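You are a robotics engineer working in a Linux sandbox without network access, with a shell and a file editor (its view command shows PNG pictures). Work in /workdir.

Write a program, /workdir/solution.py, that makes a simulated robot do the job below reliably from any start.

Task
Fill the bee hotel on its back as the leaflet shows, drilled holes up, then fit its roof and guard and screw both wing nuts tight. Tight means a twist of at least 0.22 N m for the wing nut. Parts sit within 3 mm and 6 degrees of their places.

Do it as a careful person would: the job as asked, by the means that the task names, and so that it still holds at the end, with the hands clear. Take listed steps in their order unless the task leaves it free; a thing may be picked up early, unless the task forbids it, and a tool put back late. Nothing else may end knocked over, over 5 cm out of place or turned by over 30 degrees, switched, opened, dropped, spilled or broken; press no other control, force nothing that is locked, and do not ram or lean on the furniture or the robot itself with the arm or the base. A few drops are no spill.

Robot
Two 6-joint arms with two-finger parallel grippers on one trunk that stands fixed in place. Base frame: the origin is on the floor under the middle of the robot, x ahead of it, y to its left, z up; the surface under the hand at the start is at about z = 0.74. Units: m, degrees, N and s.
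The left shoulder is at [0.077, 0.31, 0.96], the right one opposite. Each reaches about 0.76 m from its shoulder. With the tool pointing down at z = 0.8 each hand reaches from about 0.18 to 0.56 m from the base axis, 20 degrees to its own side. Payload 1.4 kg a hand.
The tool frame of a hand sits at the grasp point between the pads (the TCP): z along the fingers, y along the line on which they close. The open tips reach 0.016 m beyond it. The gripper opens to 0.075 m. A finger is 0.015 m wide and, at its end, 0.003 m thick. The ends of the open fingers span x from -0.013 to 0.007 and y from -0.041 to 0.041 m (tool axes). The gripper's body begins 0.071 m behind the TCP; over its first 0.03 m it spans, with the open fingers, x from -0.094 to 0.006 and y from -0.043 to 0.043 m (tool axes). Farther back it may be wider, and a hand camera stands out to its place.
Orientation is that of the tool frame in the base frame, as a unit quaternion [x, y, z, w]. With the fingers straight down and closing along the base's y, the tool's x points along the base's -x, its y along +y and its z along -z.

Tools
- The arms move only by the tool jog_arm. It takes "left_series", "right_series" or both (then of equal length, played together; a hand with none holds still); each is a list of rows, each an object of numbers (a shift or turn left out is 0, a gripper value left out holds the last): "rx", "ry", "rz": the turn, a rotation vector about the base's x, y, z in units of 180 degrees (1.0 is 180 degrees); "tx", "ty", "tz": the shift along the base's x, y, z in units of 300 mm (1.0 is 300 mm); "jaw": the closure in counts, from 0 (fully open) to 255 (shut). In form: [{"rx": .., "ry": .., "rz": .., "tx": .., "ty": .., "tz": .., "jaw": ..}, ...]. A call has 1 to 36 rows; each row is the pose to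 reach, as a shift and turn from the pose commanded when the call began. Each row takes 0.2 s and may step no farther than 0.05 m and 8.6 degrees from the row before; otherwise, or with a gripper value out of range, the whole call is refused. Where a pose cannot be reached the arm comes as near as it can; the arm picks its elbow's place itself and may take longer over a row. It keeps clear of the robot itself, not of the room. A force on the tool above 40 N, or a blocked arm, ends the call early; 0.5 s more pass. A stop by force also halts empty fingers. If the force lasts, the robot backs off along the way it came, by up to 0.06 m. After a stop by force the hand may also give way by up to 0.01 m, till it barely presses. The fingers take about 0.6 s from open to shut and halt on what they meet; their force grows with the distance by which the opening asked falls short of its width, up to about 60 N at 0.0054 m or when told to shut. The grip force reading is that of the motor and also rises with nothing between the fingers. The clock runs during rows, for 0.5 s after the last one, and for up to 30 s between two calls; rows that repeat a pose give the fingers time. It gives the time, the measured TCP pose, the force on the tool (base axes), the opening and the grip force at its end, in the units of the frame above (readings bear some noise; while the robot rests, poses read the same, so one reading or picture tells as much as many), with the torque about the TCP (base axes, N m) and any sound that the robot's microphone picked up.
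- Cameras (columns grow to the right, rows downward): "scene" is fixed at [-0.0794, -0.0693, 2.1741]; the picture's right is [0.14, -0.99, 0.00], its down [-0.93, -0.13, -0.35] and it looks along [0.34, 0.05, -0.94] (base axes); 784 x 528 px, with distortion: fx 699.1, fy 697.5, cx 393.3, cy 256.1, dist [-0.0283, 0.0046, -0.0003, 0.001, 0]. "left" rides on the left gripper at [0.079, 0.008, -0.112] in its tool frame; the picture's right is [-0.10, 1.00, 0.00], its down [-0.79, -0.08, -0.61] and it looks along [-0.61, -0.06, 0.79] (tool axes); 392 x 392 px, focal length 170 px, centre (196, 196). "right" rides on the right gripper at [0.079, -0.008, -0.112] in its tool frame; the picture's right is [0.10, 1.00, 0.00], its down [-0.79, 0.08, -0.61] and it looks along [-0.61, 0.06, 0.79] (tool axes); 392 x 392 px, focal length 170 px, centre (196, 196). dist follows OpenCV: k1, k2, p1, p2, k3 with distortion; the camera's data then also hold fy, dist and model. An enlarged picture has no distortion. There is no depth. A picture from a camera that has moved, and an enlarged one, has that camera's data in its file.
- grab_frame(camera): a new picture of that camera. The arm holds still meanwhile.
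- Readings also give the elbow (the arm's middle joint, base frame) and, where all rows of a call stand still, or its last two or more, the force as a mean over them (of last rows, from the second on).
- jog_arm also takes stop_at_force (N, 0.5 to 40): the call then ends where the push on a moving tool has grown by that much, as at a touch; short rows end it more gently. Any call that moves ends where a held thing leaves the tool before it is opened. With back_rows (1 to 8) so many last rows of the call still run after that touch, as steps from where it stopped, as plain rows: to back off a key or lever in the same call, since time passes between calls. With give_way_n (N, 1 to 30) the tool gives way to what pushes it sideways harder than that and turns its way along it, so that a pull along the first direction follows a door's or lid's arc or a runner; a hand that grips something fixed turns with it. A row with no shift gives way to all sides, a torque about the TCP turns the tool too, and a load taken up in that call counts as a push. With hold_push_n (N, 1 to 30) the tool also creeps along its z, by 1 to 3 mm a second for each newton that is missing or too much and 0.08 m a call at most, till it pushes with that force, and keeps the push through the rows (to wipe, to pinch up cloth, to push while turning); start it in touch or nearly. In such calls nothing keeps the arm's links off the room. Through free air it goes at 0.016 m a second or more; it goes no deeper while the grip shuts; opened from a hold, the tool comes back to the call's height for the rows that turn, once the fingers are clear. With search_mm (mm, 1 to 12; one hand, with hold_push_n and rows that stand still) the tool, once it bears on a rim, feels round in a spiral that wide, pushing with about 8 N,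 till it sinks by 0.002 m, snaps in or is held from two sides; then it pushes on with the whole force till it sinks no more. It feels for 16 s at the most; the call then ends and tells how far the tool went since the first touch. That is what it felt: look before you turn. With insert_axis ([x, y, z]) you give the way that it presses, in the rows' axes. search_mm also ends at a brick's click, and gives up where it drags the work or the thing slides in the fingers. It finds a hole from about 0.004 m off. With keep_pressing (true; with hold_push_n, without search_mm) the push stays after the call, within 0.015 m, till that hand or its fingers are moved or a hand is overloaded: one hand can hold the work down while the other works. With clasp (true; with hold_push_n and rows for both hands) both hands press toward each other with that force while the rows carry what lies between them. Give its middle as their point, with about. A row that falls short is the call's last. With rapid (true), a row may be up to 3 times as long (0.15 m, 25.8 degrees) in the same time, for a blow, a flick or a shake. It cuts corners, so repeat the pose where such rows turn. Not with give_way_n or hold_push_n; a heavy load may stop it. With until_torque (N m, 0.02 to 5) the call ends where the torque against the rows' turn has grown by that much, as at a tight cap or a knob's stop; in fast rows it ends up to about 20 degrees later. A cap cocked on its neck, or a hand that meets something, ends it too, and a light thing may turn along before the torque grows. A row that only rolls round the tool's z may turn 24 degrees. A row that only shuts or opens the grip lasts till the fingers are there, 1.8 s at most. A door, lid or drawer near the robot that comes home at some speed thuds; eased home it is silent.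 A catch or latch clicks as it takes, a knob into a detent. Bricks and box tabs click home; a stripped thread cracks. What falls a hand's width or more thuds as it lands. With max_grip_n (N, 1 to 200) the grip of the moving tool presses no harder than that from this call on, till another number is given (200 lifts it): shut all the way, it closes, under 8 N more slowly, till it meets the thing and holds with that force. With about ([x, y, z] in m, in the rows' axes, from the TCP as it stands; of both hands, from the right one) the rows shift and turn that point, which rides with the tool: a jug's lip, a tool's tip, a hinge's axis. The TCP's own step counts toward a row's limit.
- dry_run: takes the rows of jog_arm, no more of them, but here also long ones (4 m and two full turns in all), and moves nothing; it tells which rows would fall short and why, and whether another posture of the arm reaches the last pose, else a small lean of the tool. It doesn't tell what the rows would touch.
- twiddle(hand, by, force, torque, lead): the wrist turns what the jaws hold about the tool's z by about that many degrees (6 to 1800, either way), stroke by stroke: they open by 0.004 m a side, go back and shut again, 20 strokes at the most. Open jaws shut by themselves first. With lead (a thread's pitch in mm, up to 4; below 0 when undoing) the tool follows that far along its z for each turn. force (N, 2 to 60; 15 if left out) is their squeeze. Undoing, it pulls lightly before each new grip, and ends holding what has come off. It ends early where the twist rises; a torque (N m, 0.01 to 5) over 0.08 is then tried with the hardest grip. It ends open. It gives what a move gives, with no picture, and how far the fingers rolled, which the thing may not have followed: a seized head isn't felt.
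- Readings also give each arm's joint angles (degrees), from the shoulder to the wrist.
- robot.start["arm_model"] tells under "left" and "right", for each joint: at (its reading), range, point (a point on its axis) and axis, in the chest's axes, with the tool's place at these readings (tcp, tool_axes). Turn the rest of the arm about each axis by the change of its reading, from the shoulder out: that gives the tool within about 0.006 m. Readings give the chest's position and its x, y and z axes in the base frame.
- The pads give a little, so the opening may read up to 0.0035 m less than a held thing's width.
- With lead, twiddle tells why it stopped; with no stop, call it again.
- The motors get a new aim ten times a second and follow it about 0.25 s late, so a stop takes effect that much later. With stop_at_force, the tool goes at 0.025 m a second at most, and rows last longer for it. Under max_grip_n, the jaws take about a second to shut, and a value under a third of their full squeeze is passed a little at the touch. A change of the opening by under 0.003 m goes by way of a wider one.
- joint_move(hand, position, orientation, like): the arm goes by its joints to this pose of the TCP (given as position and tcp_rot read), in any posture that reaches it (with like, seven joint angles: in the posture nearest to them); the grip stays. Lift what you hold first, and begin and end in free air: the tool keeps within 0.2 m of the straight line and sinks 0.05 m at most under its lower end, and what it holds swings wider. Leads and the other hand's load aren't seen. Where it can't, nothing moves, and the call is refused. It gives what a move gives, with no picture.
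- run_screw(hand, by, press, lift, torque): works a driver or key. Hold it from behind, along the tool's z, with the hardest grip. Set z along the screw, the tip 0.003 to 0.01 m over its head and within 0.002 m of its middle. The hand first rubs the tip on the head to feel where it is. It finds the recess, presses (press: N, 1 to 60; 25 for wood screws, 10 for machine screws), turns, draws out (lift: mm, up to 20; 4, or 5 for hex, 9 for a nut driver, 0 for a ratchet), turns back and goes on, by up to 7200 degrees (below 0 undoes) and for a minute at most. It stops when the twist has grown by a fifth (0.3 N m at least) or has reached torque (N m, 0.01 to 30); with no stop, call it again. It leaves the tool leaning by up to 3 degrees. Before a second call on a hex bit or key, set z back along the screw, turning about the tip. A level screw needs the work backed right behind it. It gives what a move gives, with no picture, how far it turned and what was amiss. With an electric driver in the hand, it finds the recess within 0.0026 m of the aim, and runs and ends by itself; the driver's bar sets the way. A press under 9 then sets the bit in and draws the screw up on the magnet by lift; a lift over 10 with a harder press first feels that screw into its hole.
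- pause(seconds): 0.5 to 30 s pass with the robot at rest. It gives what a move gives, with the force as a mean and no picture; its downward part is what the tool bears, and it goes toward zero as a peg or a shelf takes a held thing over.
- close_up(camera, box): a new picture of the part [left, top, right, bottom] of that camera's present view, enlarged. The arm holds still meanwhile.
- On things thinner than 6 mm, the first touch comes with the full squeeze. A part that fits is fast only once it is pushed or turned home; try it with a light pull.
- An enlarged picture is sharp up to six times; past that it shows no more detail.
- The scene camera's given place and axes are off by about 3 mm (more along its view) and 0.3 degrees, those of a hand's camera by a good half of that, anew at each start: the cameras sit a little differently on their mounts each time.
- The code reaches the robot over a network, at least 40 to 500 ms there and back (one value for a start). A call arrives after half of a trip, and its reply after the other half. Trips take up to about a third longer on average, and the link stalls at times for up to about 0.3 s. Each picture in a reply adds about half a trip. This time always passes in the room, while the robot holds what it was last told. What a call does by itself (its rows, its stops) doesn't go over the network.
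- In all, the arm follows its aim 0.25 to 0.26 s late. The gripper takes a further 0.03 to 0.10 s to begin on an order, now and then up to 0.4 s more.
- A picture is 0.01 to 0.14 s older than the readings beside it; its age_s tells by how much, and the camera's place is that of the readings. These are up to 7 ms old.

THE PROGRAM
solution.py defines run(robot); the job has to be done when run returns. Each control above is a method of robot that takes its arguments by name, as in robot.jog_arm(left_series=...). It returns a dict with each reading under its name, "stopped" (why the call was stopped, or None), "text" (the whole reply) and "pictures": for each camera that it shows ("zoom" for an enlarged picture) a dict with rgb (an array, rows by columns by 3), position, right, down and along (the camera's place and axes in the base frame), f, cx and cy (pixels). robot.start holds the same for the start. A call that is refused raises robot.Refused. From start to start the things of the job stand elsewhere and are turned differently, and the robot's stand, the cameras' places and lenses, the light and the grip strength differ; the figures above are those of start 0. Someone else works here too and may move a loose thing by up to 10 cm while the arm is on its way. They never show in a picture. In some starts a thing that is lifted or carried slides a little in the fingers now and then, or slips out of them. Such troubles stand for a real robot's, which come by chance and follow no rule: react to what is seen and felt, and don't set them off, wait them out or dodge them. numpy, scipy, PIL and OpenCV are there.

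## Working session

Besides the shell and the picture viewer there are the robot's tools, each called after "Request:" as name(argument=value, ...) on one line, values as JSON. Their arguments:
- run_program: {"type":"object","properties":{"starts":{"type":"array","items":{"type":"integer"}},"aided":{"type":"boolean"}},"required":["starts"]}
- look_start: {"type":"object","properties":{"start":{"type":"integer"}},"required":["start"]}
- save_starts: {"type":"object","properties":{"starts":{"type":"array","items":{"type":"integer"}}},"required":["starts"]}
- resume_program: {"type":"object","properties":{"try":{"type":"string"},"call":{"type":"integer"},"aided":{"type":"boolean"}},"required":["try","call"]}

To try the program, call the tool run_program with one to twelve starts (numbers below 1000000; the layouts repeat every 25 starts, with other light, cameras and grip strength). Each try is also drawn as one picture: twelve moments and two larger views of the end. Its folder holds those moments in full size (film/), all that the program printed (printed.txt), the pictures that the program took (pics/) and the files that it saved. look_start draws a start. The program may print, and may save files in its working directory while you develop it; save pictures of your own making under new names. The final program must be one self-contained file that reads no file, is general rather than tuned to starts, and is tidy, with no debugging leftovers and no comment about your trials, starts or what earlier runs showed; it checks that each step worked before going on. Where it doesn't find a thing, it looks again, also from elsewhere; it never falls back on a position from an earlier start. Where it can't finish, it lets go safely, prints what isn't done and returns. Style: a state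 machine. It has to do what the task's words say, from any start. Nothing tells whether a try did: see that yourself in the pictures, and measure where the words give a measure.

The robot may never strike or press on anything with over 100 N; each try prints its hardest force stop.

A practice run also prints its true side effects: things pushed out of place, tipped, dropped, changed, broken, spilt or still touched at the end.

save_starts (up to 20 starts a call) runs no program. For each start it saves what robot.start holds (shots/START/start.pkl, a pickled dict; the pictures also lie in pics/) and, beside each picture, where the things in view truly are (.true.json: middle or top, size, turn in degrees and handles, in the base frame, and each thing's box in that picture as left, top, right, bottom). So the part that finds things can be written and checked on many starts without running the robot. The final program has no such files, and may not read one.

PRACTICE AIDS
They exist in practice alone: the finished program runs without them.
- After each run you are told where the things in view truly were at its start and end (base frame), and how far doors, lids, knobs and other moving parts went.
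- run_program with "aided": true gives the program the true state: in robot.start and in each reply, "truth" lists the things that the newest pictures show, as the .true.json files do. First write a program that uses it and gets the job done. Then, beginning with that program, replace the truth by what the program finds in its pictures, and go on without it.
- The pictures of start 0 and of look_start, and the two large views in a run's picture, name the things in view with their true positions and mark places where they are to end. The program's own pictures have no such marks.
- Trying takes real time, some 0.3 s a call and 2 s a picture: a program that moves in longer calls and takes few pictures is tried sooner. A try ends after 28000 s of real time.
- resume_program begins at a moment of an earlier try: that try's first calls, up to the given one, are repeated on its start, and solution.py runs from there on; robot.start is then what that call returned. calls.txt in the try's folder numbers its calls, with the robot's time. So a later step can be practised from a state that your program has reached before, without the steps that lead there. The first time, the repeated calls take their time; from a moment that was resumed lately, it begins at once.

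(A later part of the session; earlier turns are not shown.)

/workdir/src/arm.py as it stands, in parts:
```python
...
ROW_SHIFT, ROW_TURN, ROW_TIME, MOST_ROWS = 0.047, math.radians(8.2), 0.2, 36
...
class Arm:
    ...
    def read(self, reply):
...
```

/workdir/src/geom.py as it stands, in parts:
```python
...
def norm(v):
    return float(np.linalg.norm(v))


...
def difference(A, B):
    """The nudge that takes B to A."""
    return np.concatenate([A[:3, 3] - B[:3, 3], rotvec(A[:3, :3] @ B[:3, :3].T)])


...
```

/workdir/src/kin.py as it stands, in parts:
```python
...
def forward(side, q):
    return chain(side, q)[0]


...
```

```bash
cd /workdir; cat src/cam.py src/fit.py src/plan.py
```

```text
from things import *


class View:
    """A hand camera's picture. T has the columns right, down, along and the eye; `hand` hides part of it."""

    def __init__(self, data, T, hand, wood=None):
        self.rgb = np.asarray(data["rgb"])
        self.T = T
        self.f = float(data["f"])
        self.centre = vec(data["cx"], data["cy"]) - 0.5
        self.size = vec(self.rgb.shape[1], self.rgb.shape[0])
        self.hand = hand
        self.wood = self.table_colour() if wood is None else wood

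    @property
    def eye(self):
        return self.T[:3, 3]

    def tone(self):
        """The picture on a scale where the table top is a neutral grey, whatever the light and the camera."""
        return cv2.GaussianBlur(np.sqrt(self.rgb * (0.5 / self.wood).astype(np.float32) + np.float32(0.02)), (0, 0), 0.7)

    def table_colour(self):
        x, y = np.meshgrid(np.arange(0.3, 0.65, 0.005), np.arange(-0.4, 0.4, 0.005))
        points = np.stack([x.ravel(), y.ravel(), np.full(x.size, TABLE)], 1)
        u, v = self.project(points[self.shows(points)]).astype(int).T
        return np.median(self.rgb[v, u], axis=0) + 1.0

    def clear(self):
        """1 where the hand leaves the picture free."""
        u, v = np.meshgrid(*((np.arange(64) + 0.5) * n / 64 - 0.5 for n in self.size))
        far = self.eye + 0.3 * self.rays(np.stack([u.ravel(), v.ravel()], 1))
        free = ~self.hand.hides(self.eye, far, 0.003).reshape(64, 64)
        return cv2.resize(free.astype(np.float32), tuple(self.size.astype(int)))

    def depth(self, points):
        return (points - self.eye) @ self.T[:3, 2]

    def project(self, points):
        local = (points - self.eye) @ self.T[:3, :3]
        return self.f * local[..., :2] / np.maximum(local[..., 2:], 1e-4) + self.centre

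    def rays(self, uv):
        flat = (np.asarray(uv, float) - self.centre) / self.f
        return flat @ self.T[:3, :2].T + self.T[:3, 2]

    def on_level(self, uv, z):
        d = self.rays(uv)
        return self.eye + d * ((z - self.eye[2]) / d[..., 2])[..., None]

    def across(self, points, tangents):
        """Pixels of edge points, the edges' normals there, and pixels along these per metre of a point's shift."""
        uv = self.project(points)
        along = self.project(points + 1e-4 * tangents) - uv
        normals = np.stack([-along[:, 1], along[:, 0]], 1) / (np.linalg.norm(along, axis=1)[:, None] + 1e-12)
        local = np.column_stack([self.f * normals, -(normals * (uv - self.centre)).sum(1)])
        return uv, normals, local @ self.T[:3, :3].T / self.depth(points)[:, None]

    def shows(self, points, others=()):
        """Which points lie in the picture, hidden neither by the hand nor by the other bodies."""
        uv = self.project(points)
        shown = (self.depth(points) > 0.02) & (uv > 3).all(1) & (uv < self.size - 4).all(1)
        if shown.any():
            shown &= ~self.hand.hides(self.eye, points, 0.0015)
            sight = unit(points.mean(0) - self.eye)
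            for body in others:
                aside = norm(cross(body.middle - self.eye, sight))
                if aside < body.shape.radius + np.ptp(points, axis=0).max():
                    shown &= ~body.hides(self.eye, points, 0.0003)
        return shown


def camera_pose(data):
    return pose(orthonormal(np.array([data["right"], data["down"], data["along"]], float).T), data["position"])
from cam import *

EDGE_SHARING = 4


def spread(across, up, tilt, spin, axes=np.eye(3), pivot=np.zeros(3)):
    """How well a pose is known beforehand, as an information matrix.

    The figures are metres and degrees along the given axes, and hold for the point at `pivot` from its origin."""
    sigma = np.concatenate([np.broadcast_to(across, 2), [up], np.radians([*np.broadcast_to(tilt, 2), spin])])
    frame = np.kron(np.eye(2), axes)
    frame[3:, :3] = np.cross(pivot, axes.T).T
    return frame @ np.diag(sigma ** -2.0) @ frame.T


class Fit(Body):
    """A shape laid on its edges in pictures: `quality` is the share of them that were met, `seen` the share in view."""

    def __init__(self, shape, T, quality=0.0, seen=0.0, information=None):
        super().__init__(shape, T)
        self.quality, self.seen, self.information = quality, seen, information


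def visible_edges(view, body, others):
    """The body's edge points and directions that the picture can show, and their share of all that face the eye."""
    eye = body.local(view.eye)
    points, tangents = body.shape.edges(eye)
    facing = body.shape.entry(eye, points, -0.0003) >= 1
    sight = (points - eye) / np.linalg.norm(points - eye, axis=1)[:, None]
    facing &= np.abs((sight * tangents).sum(1)) < 0.97
    points, tangents = points[facing], tangents[facing]
    world = apply(body.T, points)
    shown = view.shows(world, others)
    return points[shown], tangents[shown], float(shown.mean())


def edge_peaks(view, uv, normals, reach):
    """Along each normal: the offsets of the sharp edges within reach, and how much each one counts."""
    steps = np.arange(-reach - 3, reach + 3.01, 0.5, dtype=np.float32)
    along = np.stack([normals[:, 1], -normals[:, 0]], 1)
    grid = (uv[:, None] + normals[:, None] * steps[None, :, None]).astype(np.float32)
    slopes = []
    for k in (-1.3, 1.3):
        line = cv2.remap(view.tone, grid + (k * along[:, None]).astype(np.float32), None, cv2.INTER_LINEAR,
                         borderMode=cv2.BORDER_REPLICATE)
        slopes.append(line[:, 2:] - line[:, :-2])
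    slope = np.sqrt(np.maximum((slopes[0] * slopes[1]).sum(2), 0))
    before, here, after = slope[:, 3:-5], slope[:, 4:-4], slope[:, 5:-3]
    sharp = np.maximum(here - 0.6 * np.minimum(slope[:, :-8], slope[:, 8:]), 0) * ((here >= after) & (here > before))
    offsets = steps[5:-5] + 0.25 * np.clip((before - after) / np.minimum(before - 2 * here + after, -1e-9), -1, 1)
    best = np.argsort(-sharp, axis=1)[:, :4]
    sharp = np.take_along_axis(sharp, best, 1)
    return np.take_along_axis(offsets, best, 1), sharp ** 2 / (sharp ** 2 + 0.014 ** 2) * (1 + np.minimum(sharp, 0.1) * 3)


def fit_edges(views, shape, guess, prior, reach, others=(), start=None, slack=0.0):
    """Move the shape from its guessed pose, by up to about `reach` metres, onto the edges in the pictures.

    `slack` is the distance by which each picture may be off to the side."""
    T, asides = guess if start is None else start, np.zeros(2 * len(views))
    belief = np.eye(6 + len(asides))
    belief[:6, :6] = prior
    for stage in (1.0, 0.5, 0.0):
        rows, offsets, weights, widths, seen = [], [], [], [], 0.0
        for k, view in enumerate(views):
            points, tangents, share = visible_edges(view, Body(shape, T), others)
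            seen = max(seen, share)
            if len(points) < 4:
                continue
            world = apply(T, points)
            uv, normals, pull = view.across(world, tangents @ T[:3, :3].T)
            scale = np.median(np.linalg.norm(pull, axis=1))
            finest = math.hypot(0.75, 0.25 * slack * scale)
            pixels = float(np.clip(stage * reach * scale, 3 * finest, 24))
            found = edge_peaks(view, uv + slack * scale * asides[2 * k:2 * k + 2], normals, round(pixels))
            own = np.zeros((len(uv), len(asides)))
            own[:, 2 * k:2 * k + 2] = slack * scale * normals
            rows.append(np.hstack([pull, np.cross(world - T[:3, 3], pull), own]))
            offsets.append(found[0])
            weights.append(found[1])
            widths.append(np.tile([pixels, finest], (len(uv), 1)))
        if not rows:
            return Fit(shape, T)
        rows, offsets, weights, widths = (np.concatenate(a) for a in (rows, offsets, weights, widths))
        step, back = np.zeros(len(belief)), np.append(difference(guess, T), -asides)
        for narrow in (0.6, 0.45, 0.3, 0.22, 0.15):
            sigma = np.maximum(widths[:, 0] * narrow, widths[:, 1])
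            votes = weights * np.exp(-0.5 * ((offsets - (rows @ step)[:, None]) / sigma[:, None]) ** 2)
            total = votes.sum(1)
            trust = total / (total + 0.25) / sigma ** 2 / EDGE_SHARING
            information = rows.T @ (rows * trust[:, None])
            target = (votes * offsets).sum(1) / (total + 1e-9)
            step = np.linalg.solve(information + belief, rows.T @ (trust * target) + belief @ back)
        T, asides = nudged(T, step[:6]), asides + step[6:]
    return Fit(shape, T, float(np.minimum(votes.max(1), 1).mean()), seen, information[:6, :6])


def sweep(view, body, others, reach):
    """The body's pose after the level shift, within reach, that lays its edges best on the picture's."""
    points, tangents, _ = visible_edges(view, body, others)
    if len(points) < 8:
        return body.T
    world = apply(body.T, points)
    uv, normals, pull = view.across(world, tangents @ body.T[:3, :3].T)
    step = max(reach / 12, 1.2 / np.median(np.linalg.norm(pull, axis=1)))
    steps = np.arange(-int(reach / step), int(reach / step) + 1) * step
    shifts = np.array([(x, y, 0) for x in steps for y in steps])
    grid = view.project(world + shifts[:, None]).astype(np.float32)
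    soft = cv2.GaussianBlur(view.tone, (0, 0), 0.5 * step * np.median(np.linalg.norm(pull, axis=1)))
    dx, dy = (cv2.remap(cv2.Sobel(soft, cv2.CV_32F, *order, scale=0.25), grid, None, cv2.INTER_LINEAR)
              for order in ((1, 0), (0, 1)))
    across = ((dx * normals[:, :1] + dy * normals[:, 1:]) ** 2).sum(2)
    total = (dx * dx + dy * dy).sum(2)
    score = ((2 * across - total) / (total + 0.03 ** 2)).mean(1) - 0.03 * (shifts ** 2).sum(1) / reach ** 2
    return shifted(body.T, shifts[np.argmax(score)])
from fit import *


def tint_share(tone, tint):
    r, g, b = np.moveaxis(np.log(tone + 0.01), -1, 0)
    along, across = (r - g) * tint[0] + (g - b) * tint[1], (r - g) * tint[1] - (g - b) * tint[0]
    return np.clip((1.4 * along - 0.7 * np.abs(across)) / np.dot(tint, tint) - 0.1, 0, 1)


class Plan:
    """Pictures laid on one level and averaged, as if seen from straight above; rows run along x, columns along y."""

    def __init__(self, views, z, low, high, cell):
        self.z, self.low, self.cell = z, np.array(low, float), cell
        self.x, self.y = np.meshgrid(*(np.arange(a, b, cell) for a, b in zip(low, high)), indexing="ij")
        self.weight = np.full(self.x.shape, 1e-6, np.float32)
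        self.colour, self.edges = (np.zeros((*self.x.shape, 3), np.float32) for _ in range(2))
        for view in views:
            self.add(view)
        self.colour /= self.weight[..., None]
        self.edges /= self.weight[..., None] + 0.02

    def add(self, view):
        rough = np.stack([self.x[::8, ::8], self.y[::8, ::8], np.full_like(self.x[::8, ::8], self.z)], -1)
        uv = view.project(rough)
        near = np.linalg.norm(rough - view.eye, axis=2) < 2.2 * (view.eye[2] - self.z)
        rows, columns = np.nonzero(near & (uv > 0).all(2) & (uv < view.size).all(2))
        if not len(rows):
            return
        part = tuple(slice(max(8 * k.min() - 8, 0), 8 * k.max() + 8) for k in (rows, columns))
        sight = (np.stack([self.x[part], self.y[part], np.full_like(self.x[part], self.z)], -1) - view.eye).astype(np.float32)
        local = cv2.transform(sight, view.T[:3, :3].T)
        depth = np.maximum(local[..., 2], 0.03)
        uv = (view.f * local[..., :2] / depth[..., None] + view.centre).astype(np.float32)
        steep = -sight[..., 2] / np.sqrt(cv2.transform(sight * sight, np.ones((1, 3))))
        weight = cv2.erode(cv2.remap(view.clear, uv, None, cv2.INTER_LINEAR), np.ones((3, 3)))
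        weight *= steep ** 3 / (0.5 + (depth / (view.f * self.cell)) ** 2)
        tone = cv2.remap(view.tone, uv, None, cv2.INTER_LINEAR, borderMode=cv2.BORDER_REPLICATE)
        dx, dy = (cv2.Sobel(tone, cv2.CV_32F, *order, scale=0.25) for order in ((0, 1), (1, 0)))
        xx, yy, xy = (cv2.transform(a * b, np.ones((1, 3))) for a, b in ((dx, dx), (dy, dy), (dx, dy)))
        self.weight[part] += weight
        self.colour[part] += weight[..., None] * tone
        self.edges[part] += cv2.merge([xx - yy, 2 * xy, xx + yy]) * (weight / (xx + yy + 0.12 ** 2))[..., None]

    def place(self, index):
        return vec(*(self.low + np.array(index) * self.cell), self.z)

    def blank(self, score, body):
        """Rule out the cells under a body."""
        cells = ((body.corners[:, :2] - self.low) / self.cell)[:, ::-1].astype(np.int32)
        cv2.fillConvexPoly(score, cv2.convexHull(cells), 0.0)

    def tinted(self, tint):
        """From 0 to 1: how far each cell's colour has gone from the table's toward this redness and yellowness."""
        return tint_share(self.colour, tint) * (self.weight > 0.02)

    def along(self, degrees):
        """For each cell, how clearly an edge runs through it in this direction."""
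        a = math.radians(2 * degrees)
        return -math.cos(a) * self.edges[..., 0] - math.sin(a) * self.edges[..., 1]

    def mean_over(self, layers, offsets):
        """For each cell, the mean of what the layers hold, each at its own offset from the cell."""
        total = np.zeros(self.x.shape, np.float32)
        for layer, steps in zip(layers, np.round(offsets[:, :2] / self.cell).astype(int)):
            to, come = (tuple(slice(max(0, way * k), max(0, n + min(0, way * k))) for k, n in zip(steps, total.shape))
                        for way in (-1, 1))
            total[to] += layer[come]
        return total / len(offsets)


def peaks(score, apart, count):
    """The highest local maxima of a map, at least `apart` cells from each other."""
    score, found = score.copy(), []
    for _ in range(count):
        i, j = np.unravel_index(np.argmax(score), score.shape)
        found.append((float(score[i, j]), (i, j)))
        cv2.circle(score, (int(j), int(i)), int(apart), -9.0, -1)
    return found
```

```bash
cd /workdir; cat src/find.py src/arm.py src/calib.py
```

```text
from plan import *

FIELD = (vec(0.17, -0.74), vec(0.87, 0.74))
LEVEL_STEP = TRAY - TABLE
VIEW_SLACK = 0.0015


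class Thing(Body):
    """One of the things on the table, where it was last seen."""

    def __init__(self, kind, T, quality=1.0):
        super().__init__(kind.shape, T)
        self.kind, self.quality = kind, quality


def some(rows, most):
    return rows[np.linspace(0, len(rows) - 1, min(most, len(rows))).astype(int)]


@functools.lru_cache(None)
def outline(kind, posture):
    """What shows from above at a posture's level, from the middle: its sides (points and directions) and its faces."""
    R, _, level = kind.postures[posture]
    T = kind.resting(R, 0, 0, 0)
    eye = apply(inv(T), 50 * Z)
    points, tangents = kind.shape.edges(eye)
    keep = (kind.shape.entry(eye, points, -0.0003) >= 1) & (np.abs(tangents @ R[2]) < 0.5)
    points, tangents = apply(T, points[keep]), tangents[keep] @ R.T
    keep = np.abs(points[:, 2] - level) < 0.0095
    points, angles = points[keep], np.degrees(np.arctan2(tangents[keep, 1], tangents[keep, 0]))
    lengthwise = np.abs(wrap(angles, 180)) < 45
    sides = [lengthwise, ~lengthwise]
    if kind.shape.radius < 0.05:
        sides = [side & (way * points[:, 1 - k] > 0) for k, side in enumerate(sides) for way in (-1, 1)]
    steps = np.linspace(-kind.shape.radius, kind.shape.radius, 45)
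    grid = np.stack([*(a.ravel() for a in np.meshgrid(steps, steps)), np.full(len(steps) ** 2, max(level - 0.004, 0.001))], 1)
    grid = grid[(Body(kind.shape, T).distance(grid) < 0) & (np.linalg.norm(grid[:, None] - points, axis=2).min(1) < 0.02)]
    return [(some(points[side], 80), some(angles[side], 80)) for side in sides if side.any()], some(grid, 40)


def best_views(views, body, others, count):
    """The sharpest pictures of a body, each from a place of its own."""
    probes = apply(body.T, some(body.shape.points, 20))
    ranked = []
    for view in views:
        sight = body.middle - view.eye
        uv = view.project(probes)
        inside = ((uv > 0) & (uv < view.size)).all(1).mean()
        if inside > 0.2:
            ranked.append((inside ** 3 * math.sqrt(view.f) * -sight[2] / norm(sight) ** 3, view))
    ranked = sorted(ranked, key=lambda entry: -entry[0])[:4 * count]
    ranked = sorted(((worth * view.shows(probes, others).mean() ** 2, view) for worth, view in ranked), key=lambda entry: -entry[0])
    chosen = []
    for worth, view in ranked:
        if worth > 0.2 / count * ranked[0][0] and all(norm(view.eye - other.eye) > 0.02 for other in chosen):
            chosen.append(view)
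    return chosen[:count]


def overlap(a, b, depth=0.003):
    """Whether two bodies take the same room."""
    if norm(a.middle - b.middle) > a.shape.radius + b.shape.radius:
        return False
    return any(other.distance(np.vstack([apply(one.T, one.shape.points), one.middle])).min() < -depth
               for one, other in ((a, b), (b, a)))


def tint_seen(views, thing, others):
    """How far the thing's surface shows the tint of its kind."""
    shares = []
    for view in views:
        points = apply(thing.T, visible_edges(view, thing, others)[0])
        if len(points) > 4:
            u, v = view.project(thing.middle + 0.75 * (points - thing.middle)).astype(int).T
            shares.append(tint_share(view.tone[v.clip(0, view.size[1] - 1).astype(int), u.clip(0, view.size[0] - 1).astype(int)],
                                     thing.kind.tint).mean())
    return float(np.mean(shares)) if shares else 0.0


class Finder:
    """Finds things in a set of pictures: outlines laid on plans suggest places, edge fits confirm them."""

    def __init__(self, views, low=FIELD[0], high=FIELD[1], cell=0.0015):
        self.views, self.low, self.high, self.cell, self.plans = views, low, high, cell, {}

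    def plan(self, z):
        step = round((z - TABLE - 0.002) / LEVEL_STEP)
        if step not in self.plans:
            self.plans[step] = Plan(self.views, TABLE + 0.002 + step * LEVEL_STEP, self.low, self.high, self.cell)
        return self.plans[step]

    def open_ground(self, plan, kind, support, known):
        """1 where the thing's middle may be when it rests at this height, else 0."""
        ground = np.ones(plan.x.shape, np.float32)
        inside = np.full(plan.x.shape, -1.0)
        for thing in known:
            if thing.kind not in (BENCH, BOARD):
                plan.blank(ground, thing)
                continue
            x, y, _ = np.moveaxis(thing.local(np.stack([plan.x, plan.y, plan.x], -1)), -1, 0)
            inside = np.maximum(inside, np.minimum(TRAY_HALF[0] - np.abs(x), TRAY_HALF[1] - np.abs(y)))
            if thing.kind is BENCH:
                front, left = {LEAFLET: (0.2, TABLE_LEFT), BOARD: (TABLE_FRONT + 0.17, -0.45)}.get(kind, (TABLE_FRONT, TABLE_LEFT))
                ground[(x < front - 0.005) | (y > left) | (y < TABLE_RIGHT)] = 0
        return ground * (inside > -0.6 * kind.shape.radius if support == TRAY else inside < 0.3 * kind.shape.radius)

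    def suggestions(self, kind, known, count):
        """For each posture the poses at which the outline is met best, on all its sides."""
        found = []
        for posture, (R, yaws, level) in enumerate(kind.postures):
            sides, faces = outline(kind, posture)
            here = []
            for support in (TABLE, TRAY) if kind.shape.radius < 0.15 else (TABLE,):
                plan = self.plan(support + level)
                along = functools.lru_cache(None)(plan.along)
                tint = None if kind.tint is None else plan.tinted(kind.tint)
                best, which = np.full(plan.x.shape, -1, np.float32), np.zeros(plan.x.shape, np.float32)
                for yaw in yaws:
                    spin = turn(Z, yaw).T
                    scores = [plan.mean_over([along(round((a + yaw) / 12) * 12 % 180) for a in angles], points @ spin)
                              for points, angles in sides]
                    score = (sum(scores) / len(scores) + functools.reduce(np.minimum, scores)) / 2
                    if tint is not None:
                        score += 0.5 * plan.mean_over([tint] * len(faces), faces @ spin)
                    which[score > best] = yaw
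                    best = np.maximum(best, score)
                here += [(score, kind.resting(turn(Z, which[at]) @ R, *plan.place(at)[:2], support))
                         for score, at in peaks(best * self.open_ground(plan, kind, support, known), 0.008 / self.cell, count) if score > 0]
            found += sorted(here, key=lambda entry: -entry[0])[:count]
        return found

    def confirm(self, kind, T, known, leans=False):
        """The thing as the sharpest pictures show it near this pose: flat on what is under it, or else tilted."""
        guess = Body(kind.shape, T)
        solid = [thing for thing in known if thing.kind not in (BENCH, BOARD)]
        fixed = kind in (BENCH, BOARD, LEAFLET)
        views = best_views(self.views, guess, solid, 8 if fixed else 4)
        if len(views) < 2:
            return Thing(kind, T, 0.0)
        reach = min(0.008, 0.2 * kind.shape.radius)
        top = vec(*guess.middle[:2], guess.corners[:, 2].max())

        def fitted(start, up, tilt):
            prior = spread(0.008, up, tilt, 8, pivot=top - T[:3, 3])
            fit = fit_edges(views, kind.shape, start, prior, reach, solid, slack=VIEW_SLACK)
            return fit_edges(views, kind.shape, start, prior, reach, solid, fit.T, VIEW_SLACK) if fit.quality > 0.4 else fit

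        best = fitted(T, 0.0007, 0.3)
        if not fixed and best.quality > 0.3:
            tilts = [turn(turn(Z, way) @ X, 13) for way in range(0, 360, 60) if leans]
            tilted = max((fitted(turned(best.T, R, top), 0.004, 6) for R in [np.eye(3)] + tilts), key=lambda fit: fit.quality)
            if tilted.quality > best.quality + 0.06:
                best = tilted
        thing = Thing(kind, best.T, best.quality * min(1.0, best.seen / 0.5))
        if kind.tint is not None and kind.shape.radius < 0.05:
            thing.quality += 0.6 * (min(tint_seen(views, thing, solid), 0.8) - 0.7)
        return thing

    def sole(self, kind, known, count=5):
        """The best match for a large thing of which there is just one."""
        found = [(score, self.confirm(kind, T, known)) for score, T in self.suggestions(kind, known, count)]
        return max(found, key=lambda entry: entry[0] + entry[1].quality, default=(0, None))[1]

    def small(self, wanted, known):
        """Up to the wanted number of each kind. Clear matches come first and then hide the doubtful ones."""
        found = []
        for least, more in ((0.74, 3), (0.64, 6), (0.54, 10)):
            candidates = []
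            for kind, count in wanted.items():
                missing = count - sum(thing.kind is kind for thing in found)
                tried = []
                for _, T in self.suggestions(kind, known + found, 2 * missing + more) if missing else ():
                    guess = Body(kind.shape, T)
                    if not any(norm((guess.middle - other.middle)[:2]) < 0.005 and T[2, 2] == other.T[2, 2] for other in tried):
                        tried.append(guess)
                        leans = kind in (BLOCK, LOG) and more > 3 and len(tried) <= missing + 3
                        candidates.append(self.confirm(kind, T, known + found, leans))
            for thing in sorted(candidates, key=lambda thing: -thing.quality):
                if (thing.quality > least and sum(other.kind is thing.kind for other in found) < wanted[thing.kind]
                        and not any(overlap(thing, other) for other in known + found if other.kind not in (BENCH, BOARD))):
                    found.append(thing)
        return found
from kin import *
from plan import *

FRICTION_BAND, BACKLASH = vec(0.27, 0.4, 0.3, 0.3, 0.25, 0.22), 0.12
ROW_SHIFT, ROW_TURN, ROW_TIME, MOST_ROWS = 0.047, math.radians(8.2), 0.2, 36
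FULL_GAP = 0.075


class Setback(Exception):
    """A step did not work."""


def wrist_play(q):
    """The hand's weight takes up the play of the fourth joint."""
    return vec(0, 0, 0, 0.27 * math.tanh((179 - q[1] - q[2] - q[3]) / 7), 0, 0)


class Arm:
    """One arm: its readings, its calibration, its moves and its camera."""

    def __init__(self, robot, side):
        self.robot, self.side = robot, side
        self.offsets, self.shift, self.mount = np.zeros(6), np.zeros(3), np.zeros(6)
        self.q = self.wood = None
        self.read(robot.start)
        self.aim = self.q.copy()
        self.lens = robot.start["pictures"][side]
        self.camera = inv(forward(side, self.q)) @ camera_pose(self.lens)

    def follow(self, motors):
        """Take over new motor angles; the first link trails its motor by the backlash."""
        first = motors[0] if self.q is None else np.clip(self.q[0], motors[0] - BACKLASH, motors[0] + BACKLASH)
        self.q = vec(first, *motors[1:])

    def read(self, reply):
        side = self.side
        q = np.array(reply[side + "_joint angles"], float)[[0, 1, 3, 4, 5, 6]]
        scale = np.repeat([1 / 0.0002, 1 / 0.001], 3)
        miss = difference(pose(quat_matrix(reply[side + "_tcp_rot"]), reply[side + "_position"]), forward(side, q))
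        J = jacobian(side, q) * scale[:, None]
        self.follow(q + np.degrees(np.linalg.solve(J.T @ J + np.eye(6) / 0.0007 ** 2, J.T @ (miss * scale))))
        self.gap = reply[side + "_finger_gap"]
        self.reply = reply

    @property
    def T(self):
        """Where the tool truly is."""
        return self.tool(self.q)

    def tool(self, q):
        return shifted(forward(self.side, q + self.offsets + wrist_play(q + self.offsets)), self.shift)

    def joints(self, T):
        """The joint readings at which the tool is truly at T."""
        q = inverse(self.side, shifted(T, -self.shift))
        return None if q is None else q - wrist_play(q) - self.offsets

    def look(self, point=None, size=None):
        """A new picture: the whole view, or an enlarged one that spans `size` metres around the point."""
        if point is None:
            return self.view(self.robot.grab_frame(camera=self.side)["pictures"][self.side])
        local = apply(inv(self.T @ nudged(self.camera, self.mount)), point)
        scale, width = self.lens["f"] / max(local[2], 0.02), len(self.lens["rgb"])
        half = np.clip(scale * size / 2, width / 12, width / 2)
        u, v = np.clip(scale * local[:2] + (self.lens["cx"], self.lens["cy"]), half, width - half)
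        return self.crop([u - half, v - half, u + half, v + half])

    def crop(self, box):
        return self.view(self.robot.close_up(camera=self.side, box=[float(b) for b in box])["pictures"]["zoom"])

    def view(self, data):
        motors = inverse(self.side, camera_pose(data) @ inv(self.camera))
        if motors is not None:
            self.follow(motors)
        hand = Body(hand_shape(round(self.gap * 1000)), self.T)
        view = View(data, self.T @ nudged(self.camera, self.mount), hand, self.wood)
        self.wood = view.wood
        return view

    def play(self, path, gap=None, **options):
        """Command these joint angles row by row; False if the robot ended the move early."""
        for first in range(0, len(path), MOST_ROWS):
            part, start = path[first:first + MOST_ROWS], forward(self.side, self.aim)
            steps = [difference(forward(self.side, q), start) / np.repeat([0.3, math.pi], 3) for q in part]
            rows = [dict(zip(("tx", "ty", "tz", "rx", "ry", "rz"), map(float, step))) for step in steps]
            if gap is not None:
                rows = [dict(row, jaw=int(np.clip(round(255 * (1 - gap / FULL_GAP)), 0, 255))) for row in rows]
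            self.read(self.robot.jog_arm(**{self.side + "_series": rows}, **options))
            if self.reply["stopped"] or any("out of reach" in key for key in self.reply):
                self.aim = self.q.copy()
                return False
            self.aim = np.array(part[-1])
        return True

    def jump(self, q):
        """Go by the joints; afterwards the commanded pose is known exactly."""
        T = forward(self.side, q)
        self.read(self.robot.joint_move(hand=self.side, position=T[:3, 3].tolist(),
                                        orientation=matrix_quat(T[:3, :3]).tolist()))
        self.aim = np.array(q)

    def timed(self, corners, speed=1.0):
        """Rows through the given joint angles that start and end gently."""
        fine = [np.array(corners[0], float)]
        for a, b in zip(corners, corners[1:]):
            fine += list(np.linspace(a, b, int(np.abs(b - a).max() / 3) + 2)[1:])
        poses = [forward(self.side, q) for q in fine]
        steps = [difference(b, a) for a, b in zip(poses, poses[1:])]
        cost = np.cumsum([0] + [max(norm(d[:3]) / ROW_SHIFT, norm(d[3:]) / ROW_TURN, 1e-6) for d in steps]) / speed
        count = 1
        while True:
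            pace = np.minimum(np.minimum(np.arange(count) + 1, count - np.arange(count)) / 3, 1)
            if pace.sum() >= cost[-1]:
                break
            count += 1
        marks = np.cumsum(pace) / pace.sum() * cost[-1]
        return list(np.stack([np.interp(marks, cost, joint) for joint in np.transpose(fine)], 1))

    def travel(self, corners, speed=1.0, rest=3, **options):
        """Swing through these joint angles and come to rest at the last."""
        before = corners[-2] if len(corners) > 1 else self.q
        last = corners[-1] + FRICTION_BAND * np.sign(corners[-1] - before)
        path = self.timed([self.aim] + list(corners[:-1]) + [last], speed)
        return self.play(path + [last] * rest, **options)
from arm import *

USUAL_POSTURE = vec(0, 25, 80, 75, 90, 0)
ERROR_SPREAD = vec(0.7, 0.4, 0.4, 2.2, 1.6, 2.0, 0.003, 0.003, 0.002, 0.0013, 0.0013, 0.0013, 0.002, 0.002, 0.002)
CASE_SPREAD = vec(0.05, 0.05, 0.002, 10)
POSE_NOISE = np.repeat([0.0005, math.radians(0.08)], 3)


class Sighting:
    """The case as one picture showed it, kept in the camera's own frame."""

    def __init__(self, arm, view, fit):
        self.arm, self.q, self.seen = arm, arm.q.copy(), inv(view.T) @ fit.T
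        covariance = 1.5 * np.linalg.inv(fit.information + np.eye(6)) + np.diag(POSE_NOISE ** 2)
        self.weight = np.linalg.cholesky(np.linalg.inv(covariance)).T

    @property
    def case(self):
        return self.arm.tool(self.q) @ nudged(self.arm.camera, self.arm.mount) @ self.seen


def calibrate(sightings):
    """Set the arms' errors so that all sightings agree on one level case. Gives its pose and each sighting's misfit."""
    arms = list(dict.fromkeys(s.arm for s in sightings))
    first = sightings[0].case

    def adopt(x):
        for arm, errors in zip(arms, x[4:].reshape(len(arms), -1) * ERROR_SPREAD):
            arm.offsets, drift, arm.mount = np.split(errors, [6, 9])
            swing = forward(arm.side, USUAL_POSTURE + arm.offsets) - forward(arm.side, USUAL_POSTURE)
            arm.shift = drift - swing[:3, 3]
        own = x[:4] * CASE_SPREAD
        return pose(turn(Z, heading(first[:, 0]) + own[3]), vec(*first[:2, 3], TABLE) + own[:3])

    def misses(x):
        case = adopt(x)
        return np.array([s.weight @ difference(s.case, case) for s in sightings])

    x = np.zeros(4 + len(arms) * len(ERROR_SPREAD))
    for step in range(6):
        r = misses(x)
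        trust = np.repeat(1 / (1 + (r * r).mean(1) / (4 if step > 1 else 1e4)), 6)
        J = np.stack([(misses(x + 1e-4 * e) - r).ravel() / 1e-4 for e in np.eye(len(x))], 1)
        x -= np.linalg.solve(J.T @ (J * trust[:, None]) + np.eye(len(x)), J.T @ (trust * r.ravel()) + x)
    return adopt(x), np.sqrt((misses(x) ** 2).mean(1))


def viewpoint(arm, point, distance, lean, side=0.0, roll=0.0):
    """Joint angles from which the camera has the point well in view, leaning further out where reach asks for it."""
    azimuth = heading(point - ARM_BASE[arm.side])
    for more in range(0, 50, 5):
        R = turn(turn(Z, azimuth) @ X, side) @ tool_axes(azimuth, lean + more, roll)
        q = arm.joints(pose(R, point - R @ (arm.camera[:3, 3] + distance * unit([-0.17, 0, 1]))))
        if joint_margin(q) > 4:
            return q
    return None
```

```bash
cd /workdir; cat exp/lab.py exp/dev.py exp/rec.py solution.py exp/t9.py exp/t15.py
```

```text
from dev import *
from rec import Rec
from calib import *
np.set_printoptions(precision=1,suppress=True)
SHAKE=vec(.6,1,-1,1,.7,.7); FADE=(1.2,-1,.8,-.65,.5,-.4,.3,-.2,0)
class Lab(Arm):
    def __init__(s,robot,side,cal):
        s.robot,s.side=robot,side; s.offsets,s.shift,s.mount,s.camera,s.lens=cal; s.q=s.wood=None
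        s.read(robot.start); s.sag=np.zeros(6); s.aim=s.q.copy()
    def settle(s,T,tol=.001,tries=3,rest=3):
        q=s.joints(T)
        for _ in range(tries):
            c=q+s.sag; s.play(s.timed([s.aim,c])+[c+a*SHAKE for a in FADE]+[c]*rest); s.sag=c-s.q
            if norm((s.T-T)[:3,3])<tol: break
        return mm(difference(s.T,T))
    def line(s,A,B,speed):
        d=difference(B,A); n=max(2,int(max(norm(d[:3]),norm(d[3:])*.15)/speed/ROW_TIME+.999))
        return [s.joints(between(A,B,k/n)) for k in range(n+1)]
    def glide(s,A,B,speed=.03,rest=0,band=1,**o):
        L=np.array(s.line(A,B,speed)); d=L[-1]-L[0]; lead=band*FRICTION_BAND*np.clip(d/.4,-1,1)
        P=list(L[1:]+s.sag+lead); P=s.timed([s.aim,P[0]])[:-1]+P; ok=s.play(P+([P[-1]]*3+[L[-1]+s.sag]*rest if rest else []),**o); return ok
    def play(s,path,gap=None,**o):
        for q in path: assert joint_margin(q)>-2,q
        ok=Arm.play(s,path,gap,**o)
        if any('out of reach' in k for k in s.reply): raise Setback([l for l in s.reply['text'].split('\n') if 'out of reach' in l])
        return ok
    def best(s,Ts): return max(Ts,key=lambda T:joint_margin(s.joints(T)))
    def grip(s,gap,n=1,**o): return s.play([s.aim]*n,gap=gap,**o)
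    def go(s,*Ts,**o): return s.travel([s.joints(T)+s.sag for T in Ts],**o)
    def force(s): return np.array(s.reply.get(s.side+'_mean force',s.reply[s.side+'_ft_force']))
    def resync(s): s.jump(s.q+s.sag)
def setup(robot,s):
    robot=Rec(robot); cal,case,_=pickle.load(open('/workdir/v/cal_%d.pkl'%s,'rb')); A={h:Lab(robot,h,cal[h]) for h in ARM_BASE}
    V,_=survey(s); A['left'].wood=V[0].wood; A['right'].wood=V[-1].wood
    return robot,A,case
def grip_at(p,az,lean=0,roll=0): return pose(tool_axes(az,lean,roll),p)
def azim(a,p): return heading(p-ARM_BASE[a.side])
PICS=[]
def show(v,bodies,name=None,cols=3):
    PICS.append(draw(v,bodies,1.3,bodies)); sheet(PICS[-12:],cols,'/workdir/v/a.png')
def survey_fit(s,kind,T,**k):
    from find import best_views
    V,case=survey(s); vs=best_views([v for v in V if v.box],Body(kind.shape,T),[],4)
    return fit_edges(vs,kind.shape,T,spread(.005,.001,.3,k.get('spin',3)),.005,slack=.0008)
def look_held(a,shape,held,case,point,size,others=(),loose=1):
    v=a.look(point,size); G=a.T@held
    c=fit_edges([v],CASE.shape,case,spread(.003,.002,.5,1),.003,[Body(shape,G)]+list(others))
    f=fit_edges([v],shape,G,spread((.003*loose,.0007),.002*loose,(.4,2*loose),.4 ,a.T[:3,:3]),.003*loose,[c])
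    show(v,[c,f]); return f,c
from find import *
KINDS={k.name:k for k in (CASE,BENCH,BOARD,LEAFLET,LONG_DIVIDER,SHORT_DIVIDER,CANE,TUBE,BLOCK,LOG,ROOF,GUARD,NUT)}
def found(s): return [Thing(KINDS[n],T,q) for n,T,q in pickle.load(open('/workdir/v/found_%d.pkl'%s,'rb'))]
def show(v,bodies,name=None,cols=3):
    PICS.append(draw(v,bodies,.9,bodies)); sheet(PICS[-9:],cols,'/workdir/v/a.png')
def pick(a,th,G,gap,force=30,h=.05,size=.2,lift=.1):
    up=shifted(G,h*Z); a.go(shifted(G,(h+.05)*Z),gap=gap,rest=0); a.settle(up,.002,2)
    v=a.look(th.middle,size); f=fit_edges([v],th.shape,th.T,spread(.005,.001,1,5),.002,start=sweep(v,th,[],.01)); show(v,[f]); print('refit',mm(difference(f.T,th.T)),'%.2f'%f.quality)
    G=f.T@inv(th.T)@G; a.glide(up,G,.05,rest=1); T0=a.T
    a.grip(0,max_grip_n=force); print('at grip',mm(difference(T0,G)),'gap',a.gap,mm(difference(a.T,G)))
    held=inv(a.T)@f.T; a.glide(G,shifted(G,lift*Z),.08); return held
def look_held(a,shape,held,case,point,size,others=(),loose=1):
    v=a.look(point,size); G=a.T@held
    c=fit_edges([v],CASE.shape,case,spread(.003,.002,.5,1),.003,[Body(shape,G)]+list(others))
    f=fit_edges([v],shape,G,spread((.002*loose,.002),.0015*loose,(1,2*loose),1*loose,a.T[:3,:3],a.T[:3,3]-G[:3,3]),.003*loose,[c])
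    show(v,[c,f]); return f,c
import sys; sys.path[:0]=['/workdir/src','/workdir/exp']
from ana import *
from fit import *
from cam import View
def rawview(e,corr=np.eye(4),full=None):
    h=e['cam']; return View(e['pic'],corr@camera_pose(e['pic']),Body(hand_shape(round(e['r'][h+'_finger_gap']*1000)),corr@rT(e['r'],h)))
def draw(v,bodies,scale=2,others=(),col=(0,255,255)):
    im=cv2.resize(v.rgb,None,fx=scale,fy=scale,interpolation=cv2.INTER_CUBIC)
    for b in bodies:
        P,_,_=visible_edges(v,b,[o for o in others if o is not b])
        for u in v.project(apply(b.T,P)): cv2.circle(im,(int((u[0]+.5)*scale*16-8),int((u[1]+.5)*scale*16-8)),14,col,-1,cv2.LINE_AA,4)
    return im
def mm(d): return np.round(d*np.repeat([1000,57.3],3),1)
from rec import calls
def survey(s):
    D,case=pickle.load(open('/workdir/v/survey_%d.pkl'%s,'rb')); V=[]; wood={}
    for h,box,pic,T,tool in (D[4],D[36]): wood[h]=View(pic,T,Body(hand_shape(75),tool)).wood
    for h,box,pic,T,tool in D:
        v=View(pic,T,Body(hand_shape(75),tool),wood[h]); v.side=h; v.box=box; V.append(v)
    return V,case
import sys; sys.path[:0]=['/workdir/src','/workdir/exp']
import pickle, time, glob
class Rec:
    def __init__(s,robot):
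        s.robot=robot; s.start=robot.start; s.Refused=robot.Refused; s.f=open('calls.pkl','wb'); s.n=0; s.note('start',robot.start)
    def note(s,tag,data=None):
        pickle.dump(('note',tag,data),s.f); s.f.flush()
    def __getattr__(s,name):
        fn=getattr(s.robot,name)
        def call(**kw):
            r=fn(**kw); s.n+=1; pickle.dump((name,kw,r),s.f); s.f.flush(); return r
        return call
def calls(n,s=None):
    f=open(glob.glob('/workdir/runs/%03d_start%s/calls.pkl'%(n,'*' if s is None else s))[0],'rb'); out=[]
    while True:
        try: out.append(pickle.load(f))
        except (EOFError,pickle.UnpicklingError): return out
import sys; sys.path[:0]=['/workdir/src','/workdir/exp']
from lab import *
def run(robot):
    robot,A,case=setup(robot,7); a=A['right']
    held,case,a.sag,a.aim,sx=pickle.load(open('/workdir/v/state2.pkl','rb'))
    stud=apply(case,sx); az=azim(a,stud); guard=Body(GUARD.shape,case@pose(None,RIM*Z))
    z=(a.T@held)[2,3]-stud[2]
    at=lambda roll,z:pose(tool_axes(az,0,-roll)@held[:3,:3],stud+z*Z)@inv(held)
    def roll(r0,r1,z,step,**o):
        n=int(abs(r1-r0)/step+.99); L=np.array([a.joints(at(r,z)) for r in np.linspace(r0,r1,n+1)]); 
        P=L[1:]+a.sag+FRICTION_BAND*np.clip(np.diff(L,axis=0)/.2,-1,1); return a.play(list(P),**o)
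    def report(k):
        print(k,'t %.1f'%a.reply['clock'],a.reply['stopped'],'q6 %.1f lag %.1f'%(a.q[5],a.aim[5]-a.q[5]),a.reply['right_wrist_torque'],a.force(),(apply(inv(case),(a.T@held)[:3,3])-sx)*1000,a.gap)
    roll(0,90,z-.003,8,until_torque=.15); report('first')
    for k in range(12):
        a.grip(.046); roll(90,-90,z+.001,20,rapid=True); a.play([a.aim]*2)
        v=a.look(stud,.07); G=a.T@held; f=fit_edges([v],NUT.shape,pose(G[:3,:3],stud+z*Z),spread(.001,.004,1,8),.002)
        if k%2==0: show(v,[f])
        print('   nut',(f.T[:3,3]-stud)*1000,'%.2f'%f.quality,mm(difference(f.T,G))[5])
        a.grip(0,max_grip_n=20); ok=roll(-90,90,z-.003,8,until_torque=.15); report(k); z-=.0005
        if not ok: break
    print(a.reply['text'])
    pickle.dump((held,case,a.sag,a.aim,sx),open('/workdir/v/state3.pkl','wb'))
# recalibrate the run-15 dataset with the new model; store the survey views in v/survey_S.pkl
from dev import *
from calib import *
np.set_printoptions(precision=1,suppress=True)
S=case_shape()
class R: pass
for s in STARTS:
    C=calls(15,s); r=R(); r.start=C[0][2]; A={h:Arm(r,h) for h in ARM_BASE}; old=[c[2] for c in C if c[0]=='note' and c[1]=='result'][0][2]
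    t=[t for t in truth(s) if t['name']=='hotel case'][0]; Rz=turn(Z,t['yaw']); W=pose(Rz,vec(*t['centre'][:2],.74)-Rz@vec(0,.0045,0))
    raw=[(b[2],a[2]['pictures']['zoom']) for a,b in zip(C,C[1:]) if b[0]=='note' and b[1]=='calib']
    sg=[];case=None;qs=[]
    for (h,q,cam,vT,fT,ql,*_),pic in raw:
        a=A[h]; a.q=q; v=View(pic,a.T@nudged(a.camera,a.mount),Body(hand_shape(75),a.T))
        G=v.T@inv(vT)@fT if not any(x.arm is a for x in sg) else case
        f=fit_edges([v],S,G,spread(.01,.006,2,2),.008); f=fit_edges([v],S,G,spread(.02,.02,4,4),.003,start=f.T); qs.append(f.quality)
        if f.quality>.7: sg.append(Sighting(a,v,f)); case,res=calibrate(sg)
    print(s,mm(difference(case,W))[[0,1,2,5]],res,np.round(min(qs),2))
    V=[]
    for a_,b in zip(C,C[1:]):
        if b[0]=='note' and b[1]=='survey':
            h,box,T,tool=b[2]; a=A[h]; a.q=inverse(h,tool)-old[h][0]
            V.append((h,box,list(a_[2]['pictures'].values())[0],a.T@nudged(a.camera,a.mount),a.T))
    pickle.dump((V,case),open('/workdir/v/survey_%d.pkl'%s,'wb')); pickle.dump(({h:(a.offsets,a.shift,a.mount,a.camera,{k:x for k,x in a.lens.items()}) for h,a in A.items()},case,len([c for c in C if c[0]!='note'])),open('/workdir/v/cal_%d.pkl'%s,'wb'))
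from dev import *
from find import *
import time
for s in map(int,sys.argv[1:]):
    V,case=survey(s); W=[v for v in V if v.box]; F=Finder(W); known=[Thing(CASE,case)]; t0=time.time(); line=[]
    for k in (BENCH,LEAFLET,BOARD,GUARD,ROOF):
        f=F.sole(k,known,8 if k is ROOF else 4); known.append(f); line.append('%s %.2f'%(k.name[-5:],f.quality))
    line.append(str(np.round(known[1].local(known[3].T[:3,3])[:2]*1000)))
    found=F.small({k:k.count for k in (LONG_DIVIDER,SHORT_DIVIDER,LOG,BLOCK,TUBE,CANE,NUT)},known)
    pickle.dump([(t.kind.name,t.T,t.quality) for t in known+found],open('/workdir/v/found_%d.pkl'%s,'wb'))
    print(s,*line,'min q %.2f'%min(f.quality for f in found),len(found),'%.0fs'%(time.time()-t0))
    for t in truth(s):
        fs=[f for f in found if f.kind.name==t['name']]
        if t['name'] in ('hotel case',): continue
        if not fs: print('   none',t['name'],t['centre'],t['tilt']); continue
        f=min(fs,key=lambda f:norm(f.middle-t['centre'])); e=(f.middle-t['centre'])*1000; tl=min(angle_between(f.T[:3,2],Z),angle_between(f.T[:3,2],-Z))
        if norm(e)>6 or abs(tl-min(t['tilt'],180-t['tilt']))>5: print('   ',t['name'],t['centre'],t['tilt'],np.round(e),'%.0f q%.2f'%(tl,f.quality))
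```

```bash
cd /workdir; python - <<'E'
s=open('src/arm.py').read()
s=s.replace('''        """Command these joint angles row by row; False if the robot ended the move early."""
''','''        """Command these joint angles row by row; False if the robot ended the move early."""
        corners, path = [self.aim] + list(path), []
        for a, b in zip(corners, corners[1:]):
            rows = row_cost(forward(self.side, a), forward(self.side, b)) / (2.9 if options.get("rapid") else 1.02)
            path += list(np.linspace(a, b, int(rows) + 2)[1:])
''')
s=s.replace('''class Arm:
''','''def row_cost(A, B):
    """How many rows of the greatest length lie between two poses."""
    d = difference(B, A)
    return max(norm(d[:3]) / ROW_SHIFT, norm(d[3:]) / ROW_TURN, 1e-6)


class Arm:
''')
s=s.replace('''        steps = [difference(b, a) for a, b in zip(poses, poses[1:])]
        cost = np.cumsum([0] + [max(norm(d[:3]) / ROW_SHIFT, norm(d[3:]) / ROW_TURN, 1e-6) for d in steps]) / speed
''','''        cost = np.cumsum([0] + [row_cost(a, b) for a, b in zip(poses, poses[1:])]) / speed
''')
open('src/arm.py','w').write(s)
E
sed -i 's/roll(0,90,z-.003,8,/roll(0,90,z-.003,7.5,/; s/roll(-90,90,z-.003,8,/roll(-90,90,z-.003,7.5,/' solution.py; ls runs
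```

```text
002_start0
003_start0
004_start7
005_start7
006_start7
007_start7
008_start7
009_start7
010_start7
011_start0
012_start0
012_start10
012_start26
012_start30
012_start33
012_start36
012_start4
012_start52
012_start56
012_start59
012_start7
012_start78
013_start0
013_start7
014_start7
015_start0
015_start10
015_start26
015_start30
015_start33
015_start36
015_start4
015_start52
015_start56
015_start59
015_start7
015_start78
016_start7
017_start7
018_start7
019_start7
020_start7
021_start7
022_start7
```

Request:
resume_program(try="021_start7", call=155)

```text
start 7: the program ran to its end; ended at 452 s after 73 calls; force stops 0; side effects: hotel nut0 is still touched; picture: runs/023_start7/film.png
truly, at the start (base frame, m): hotel case middle [0.367, -0.019, 0.787], turned -91.0 degrees; long divider middle [0.555, 0.29, 0.777], turned -90.0 degrees; short divider middle [0.5, 0.29, 0.777], turned -90.0 degrees; bamboo cane middle [0.352, 0.181, 0.777], turned 74.0 degrees; bamboo cane middle [0.451, 0.29, 0.777], turned 155.0 degrees; bamboo cane middle [0.468, 0.429, 0.748], turned -179.0 degrees; bamboo cane middle [0.582, 0.203, 0.777], turned 94.0 degrees; bamboo cane middle [0.372, 0.439, 0.769], turned -159.0 degrees; bamboo cane middle [0.553, -0.107, 0.769], turned -127.0 degrees; nesting tube middle [0.371, 0.482, 0.769], turned -19.0 degrees; nesting tube middle [0.25, 0.018, 0.769], turned 111.0 degrees; nesting tube middle [0.566, 0.041, 0.751], turned -5.0 degrees; nesting tube middle [0.679, 0.282, 0.769], turned -114.0 degrees; drilled block middle [0.649, 0.389, 0.769], turned -161.0 degrees; drilled block middle [0.463, 0.122, 0.777], turned 85.0 degrees; birch log middle [0.411, 0.372, 0.777], turned -158.0 degrees
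truly, at the end (base frame, m): hotel case middle [0.367, -0.02, 0.787], turned -92.0 degrees; long divider middle [0.555, 0.29, 0.777], turned -90.0 degrees; short divider middle [0.5, 0.29, 0.777], turned -90.0 degrees; bamboo cane middle [0.352, 0.181, 0.777], turned 74.0 degrees; bamboo cane middle [0.451, 0.29, 0.777], turned 155.0 degrees; bamboo cane middle [0.468, 0.429, 0.748], turned -179.0 degrees; bamboo cane middle [0.582, 0.203, 0.777], turned 94.0 degrees; bamboo cane middle [0.372, 0.439, 0.769], turned -159.0 degrees; bamboo cane middle [0.553, -0.107, 0.769], turned -127.0 degrees; nesting tube middle [0.371, 0.482, 0.769], turned -19.0 degrees; nesting tube middle [0.25, 0.018, 0.769], turned 111.0 degrees; nesting tube middle [0.566, 0.041, 0.751], turned -5.0 degrees; nesting tube middle [0.679, 0.282, 0.769], turned -114.0 degrees; drilled block middle [0.649, 0.389, 0.769], turned -161.0 degrees; drilled block middle [0.463, 0.122, 0.777], turned 85.0 degrees; birch log middle [0.411, 0.372, 0.777], turned -158.0 degrees
.03, -0.12, 0.07] [-1.6 -0.2 -0.2] [  1.8   2.6 -10.9] 0.0143
   nut [ -0.4  -0.5 -11.2] 0.63 6.0
1 t 293.0 None q6 85.5 lag 0.4 [0.01, -0.05, 0.09] [ 2.1 -0.3 -0.2] [  1.    1.8 -12.2] 0.0131
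   nut [ -0.7  -0.9 -12. ] 0.39 2.8
2 t 307.9 None q6 85.5 lag 0.3 [-0.06, 0.14, 0.09] [3.5 0.5 2.7] [  1.3   2.5 -11.9] 0.0135
   nut [ -0.5  -0.9 -12.8] 0.37 2.9
3 t 324.4 None q6 85.3 lag 0.5 [-0.07, 0.06, 0.1] [4.1 0.9 0.5] [  2.9   2.5 -11.6] 0.0134
   nut [ -0.7  -1.3 -12.4] 0.38 2.8
4 t 338.6 None q6 85.2 lag 0.6 [-0.07, -0.03, 0.0] [ 0.8 -0.8  1.8] [  1.8   2.2 -13.3] 0.0134
   nut [ -0.9  -1.  -12.8] 0.36 1.5
5 t 354.6 None q6 85.5 lag 0.3 [-0.02, -0.02, 0.09] [ 3.3  0.7 -0.4] [  1.7   2.1 -13.2] 0.0136
   nut [ -0.5  -1.1 -13.9] 0.38 0.9
6 t 371.7 None q6 85.2 lag 0.6 [-0.09, -0.04, 0.05] [ 1.8 -0.7  1.1] [  2.2   2.2 -13.8] 0.0134
   nut [ -0.9  -0.8 -15.1] 0.38 1.6
7 t 387.2 None q6 85.5 lag 0.4 [0.03, 0.07, 0.05] [ 1.2 -0.6  1.3] [  1.3   1.9 -13.2] 0.0136
   nut [ -0.9  -1.  -15.2] 0.34 2.1
8 t 404.8 None q6 85.4 lag 0.5 [-0.08, 0.0, 0.08] [1.5 0.4 1.2] [  2.    2.2 -15. ] 0.0134
   nut [ -0.6  -1.2 -15.1] 0.38 2.9
9 t 420.7 None q6 85.5 lag 0.3 [-0.16, 0.01, 0.07] [3.1 1.4 1.7] [  2.9   2.9 -15.6] 0.0135
   nut [ -0.7  -1.3 -15.4] 0.38 3.2
10 t 437.5 None q6 85.2 lag 0.6 [-0.04, -0.03, 0.07] [-1.3 -3.1  0.6] [  2.4   2.4 -15.7] 0.0137
   nut [ -0.7  -1.3 -15.8] 0.36 1.7
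11 t 452.3 stopped in row 19 (right hand): the torque grew by the amount asked; the commanded pose is now the measured one q6 35.2 lag 0.0 [-0.08, -0.02, -0.03] [-1.5  0.1  0. ] [  0.8   3.5 -16.7] 0.0136
clock: 452.3
left_position: [0.2077, 0.5585, 1.0098]
left_tcp_rot: [-0.5, 0.866, 0.002, 0.005]
left_ft_force: [-0.2, 0.2, -0.5]
left_wrist_torque: [-0.02, -0.01, 0.04]
left_finger_gap: 0.0747
left_grasp_force: 0.0
left_joint angles: [-60.3, 15.3, 0.0, 80.2, 83.9, 89.9, -0.2]
left_elbow: [0.1024, 0.38, 1.2122]
right_position: [0.3613, -0.0903, 0.8399]
right_tcp_rot: [0.032, 0.999, 0.008, 0.04]
right_ft_force: [-1.5, 0.1, 0.0]
right_wrist_torque: [-0.08, -0.02, -0.03]
right_finger_gap: 0.0136
right_grasp_force: 16.4
right_joint angles: [31.6, 30.7, 0.0, 97.5, 47.5, 91.7, 35.2]
right_elbow: [0.1921, -0.2167, 1.1853]
right joints allow a turn about the tool's z of: [80.0, -160.0]
chest position: [-0.0, -0.0, 0.9598]
chest axes: [[1.0, 0.0, 0.0], [0.0, 1.0, 0.0], [0.0, 0.0, 1.0]]
stopped in row 19 (right hand): the torque grew by the amount asked; the commanded pose is now the measured one
```

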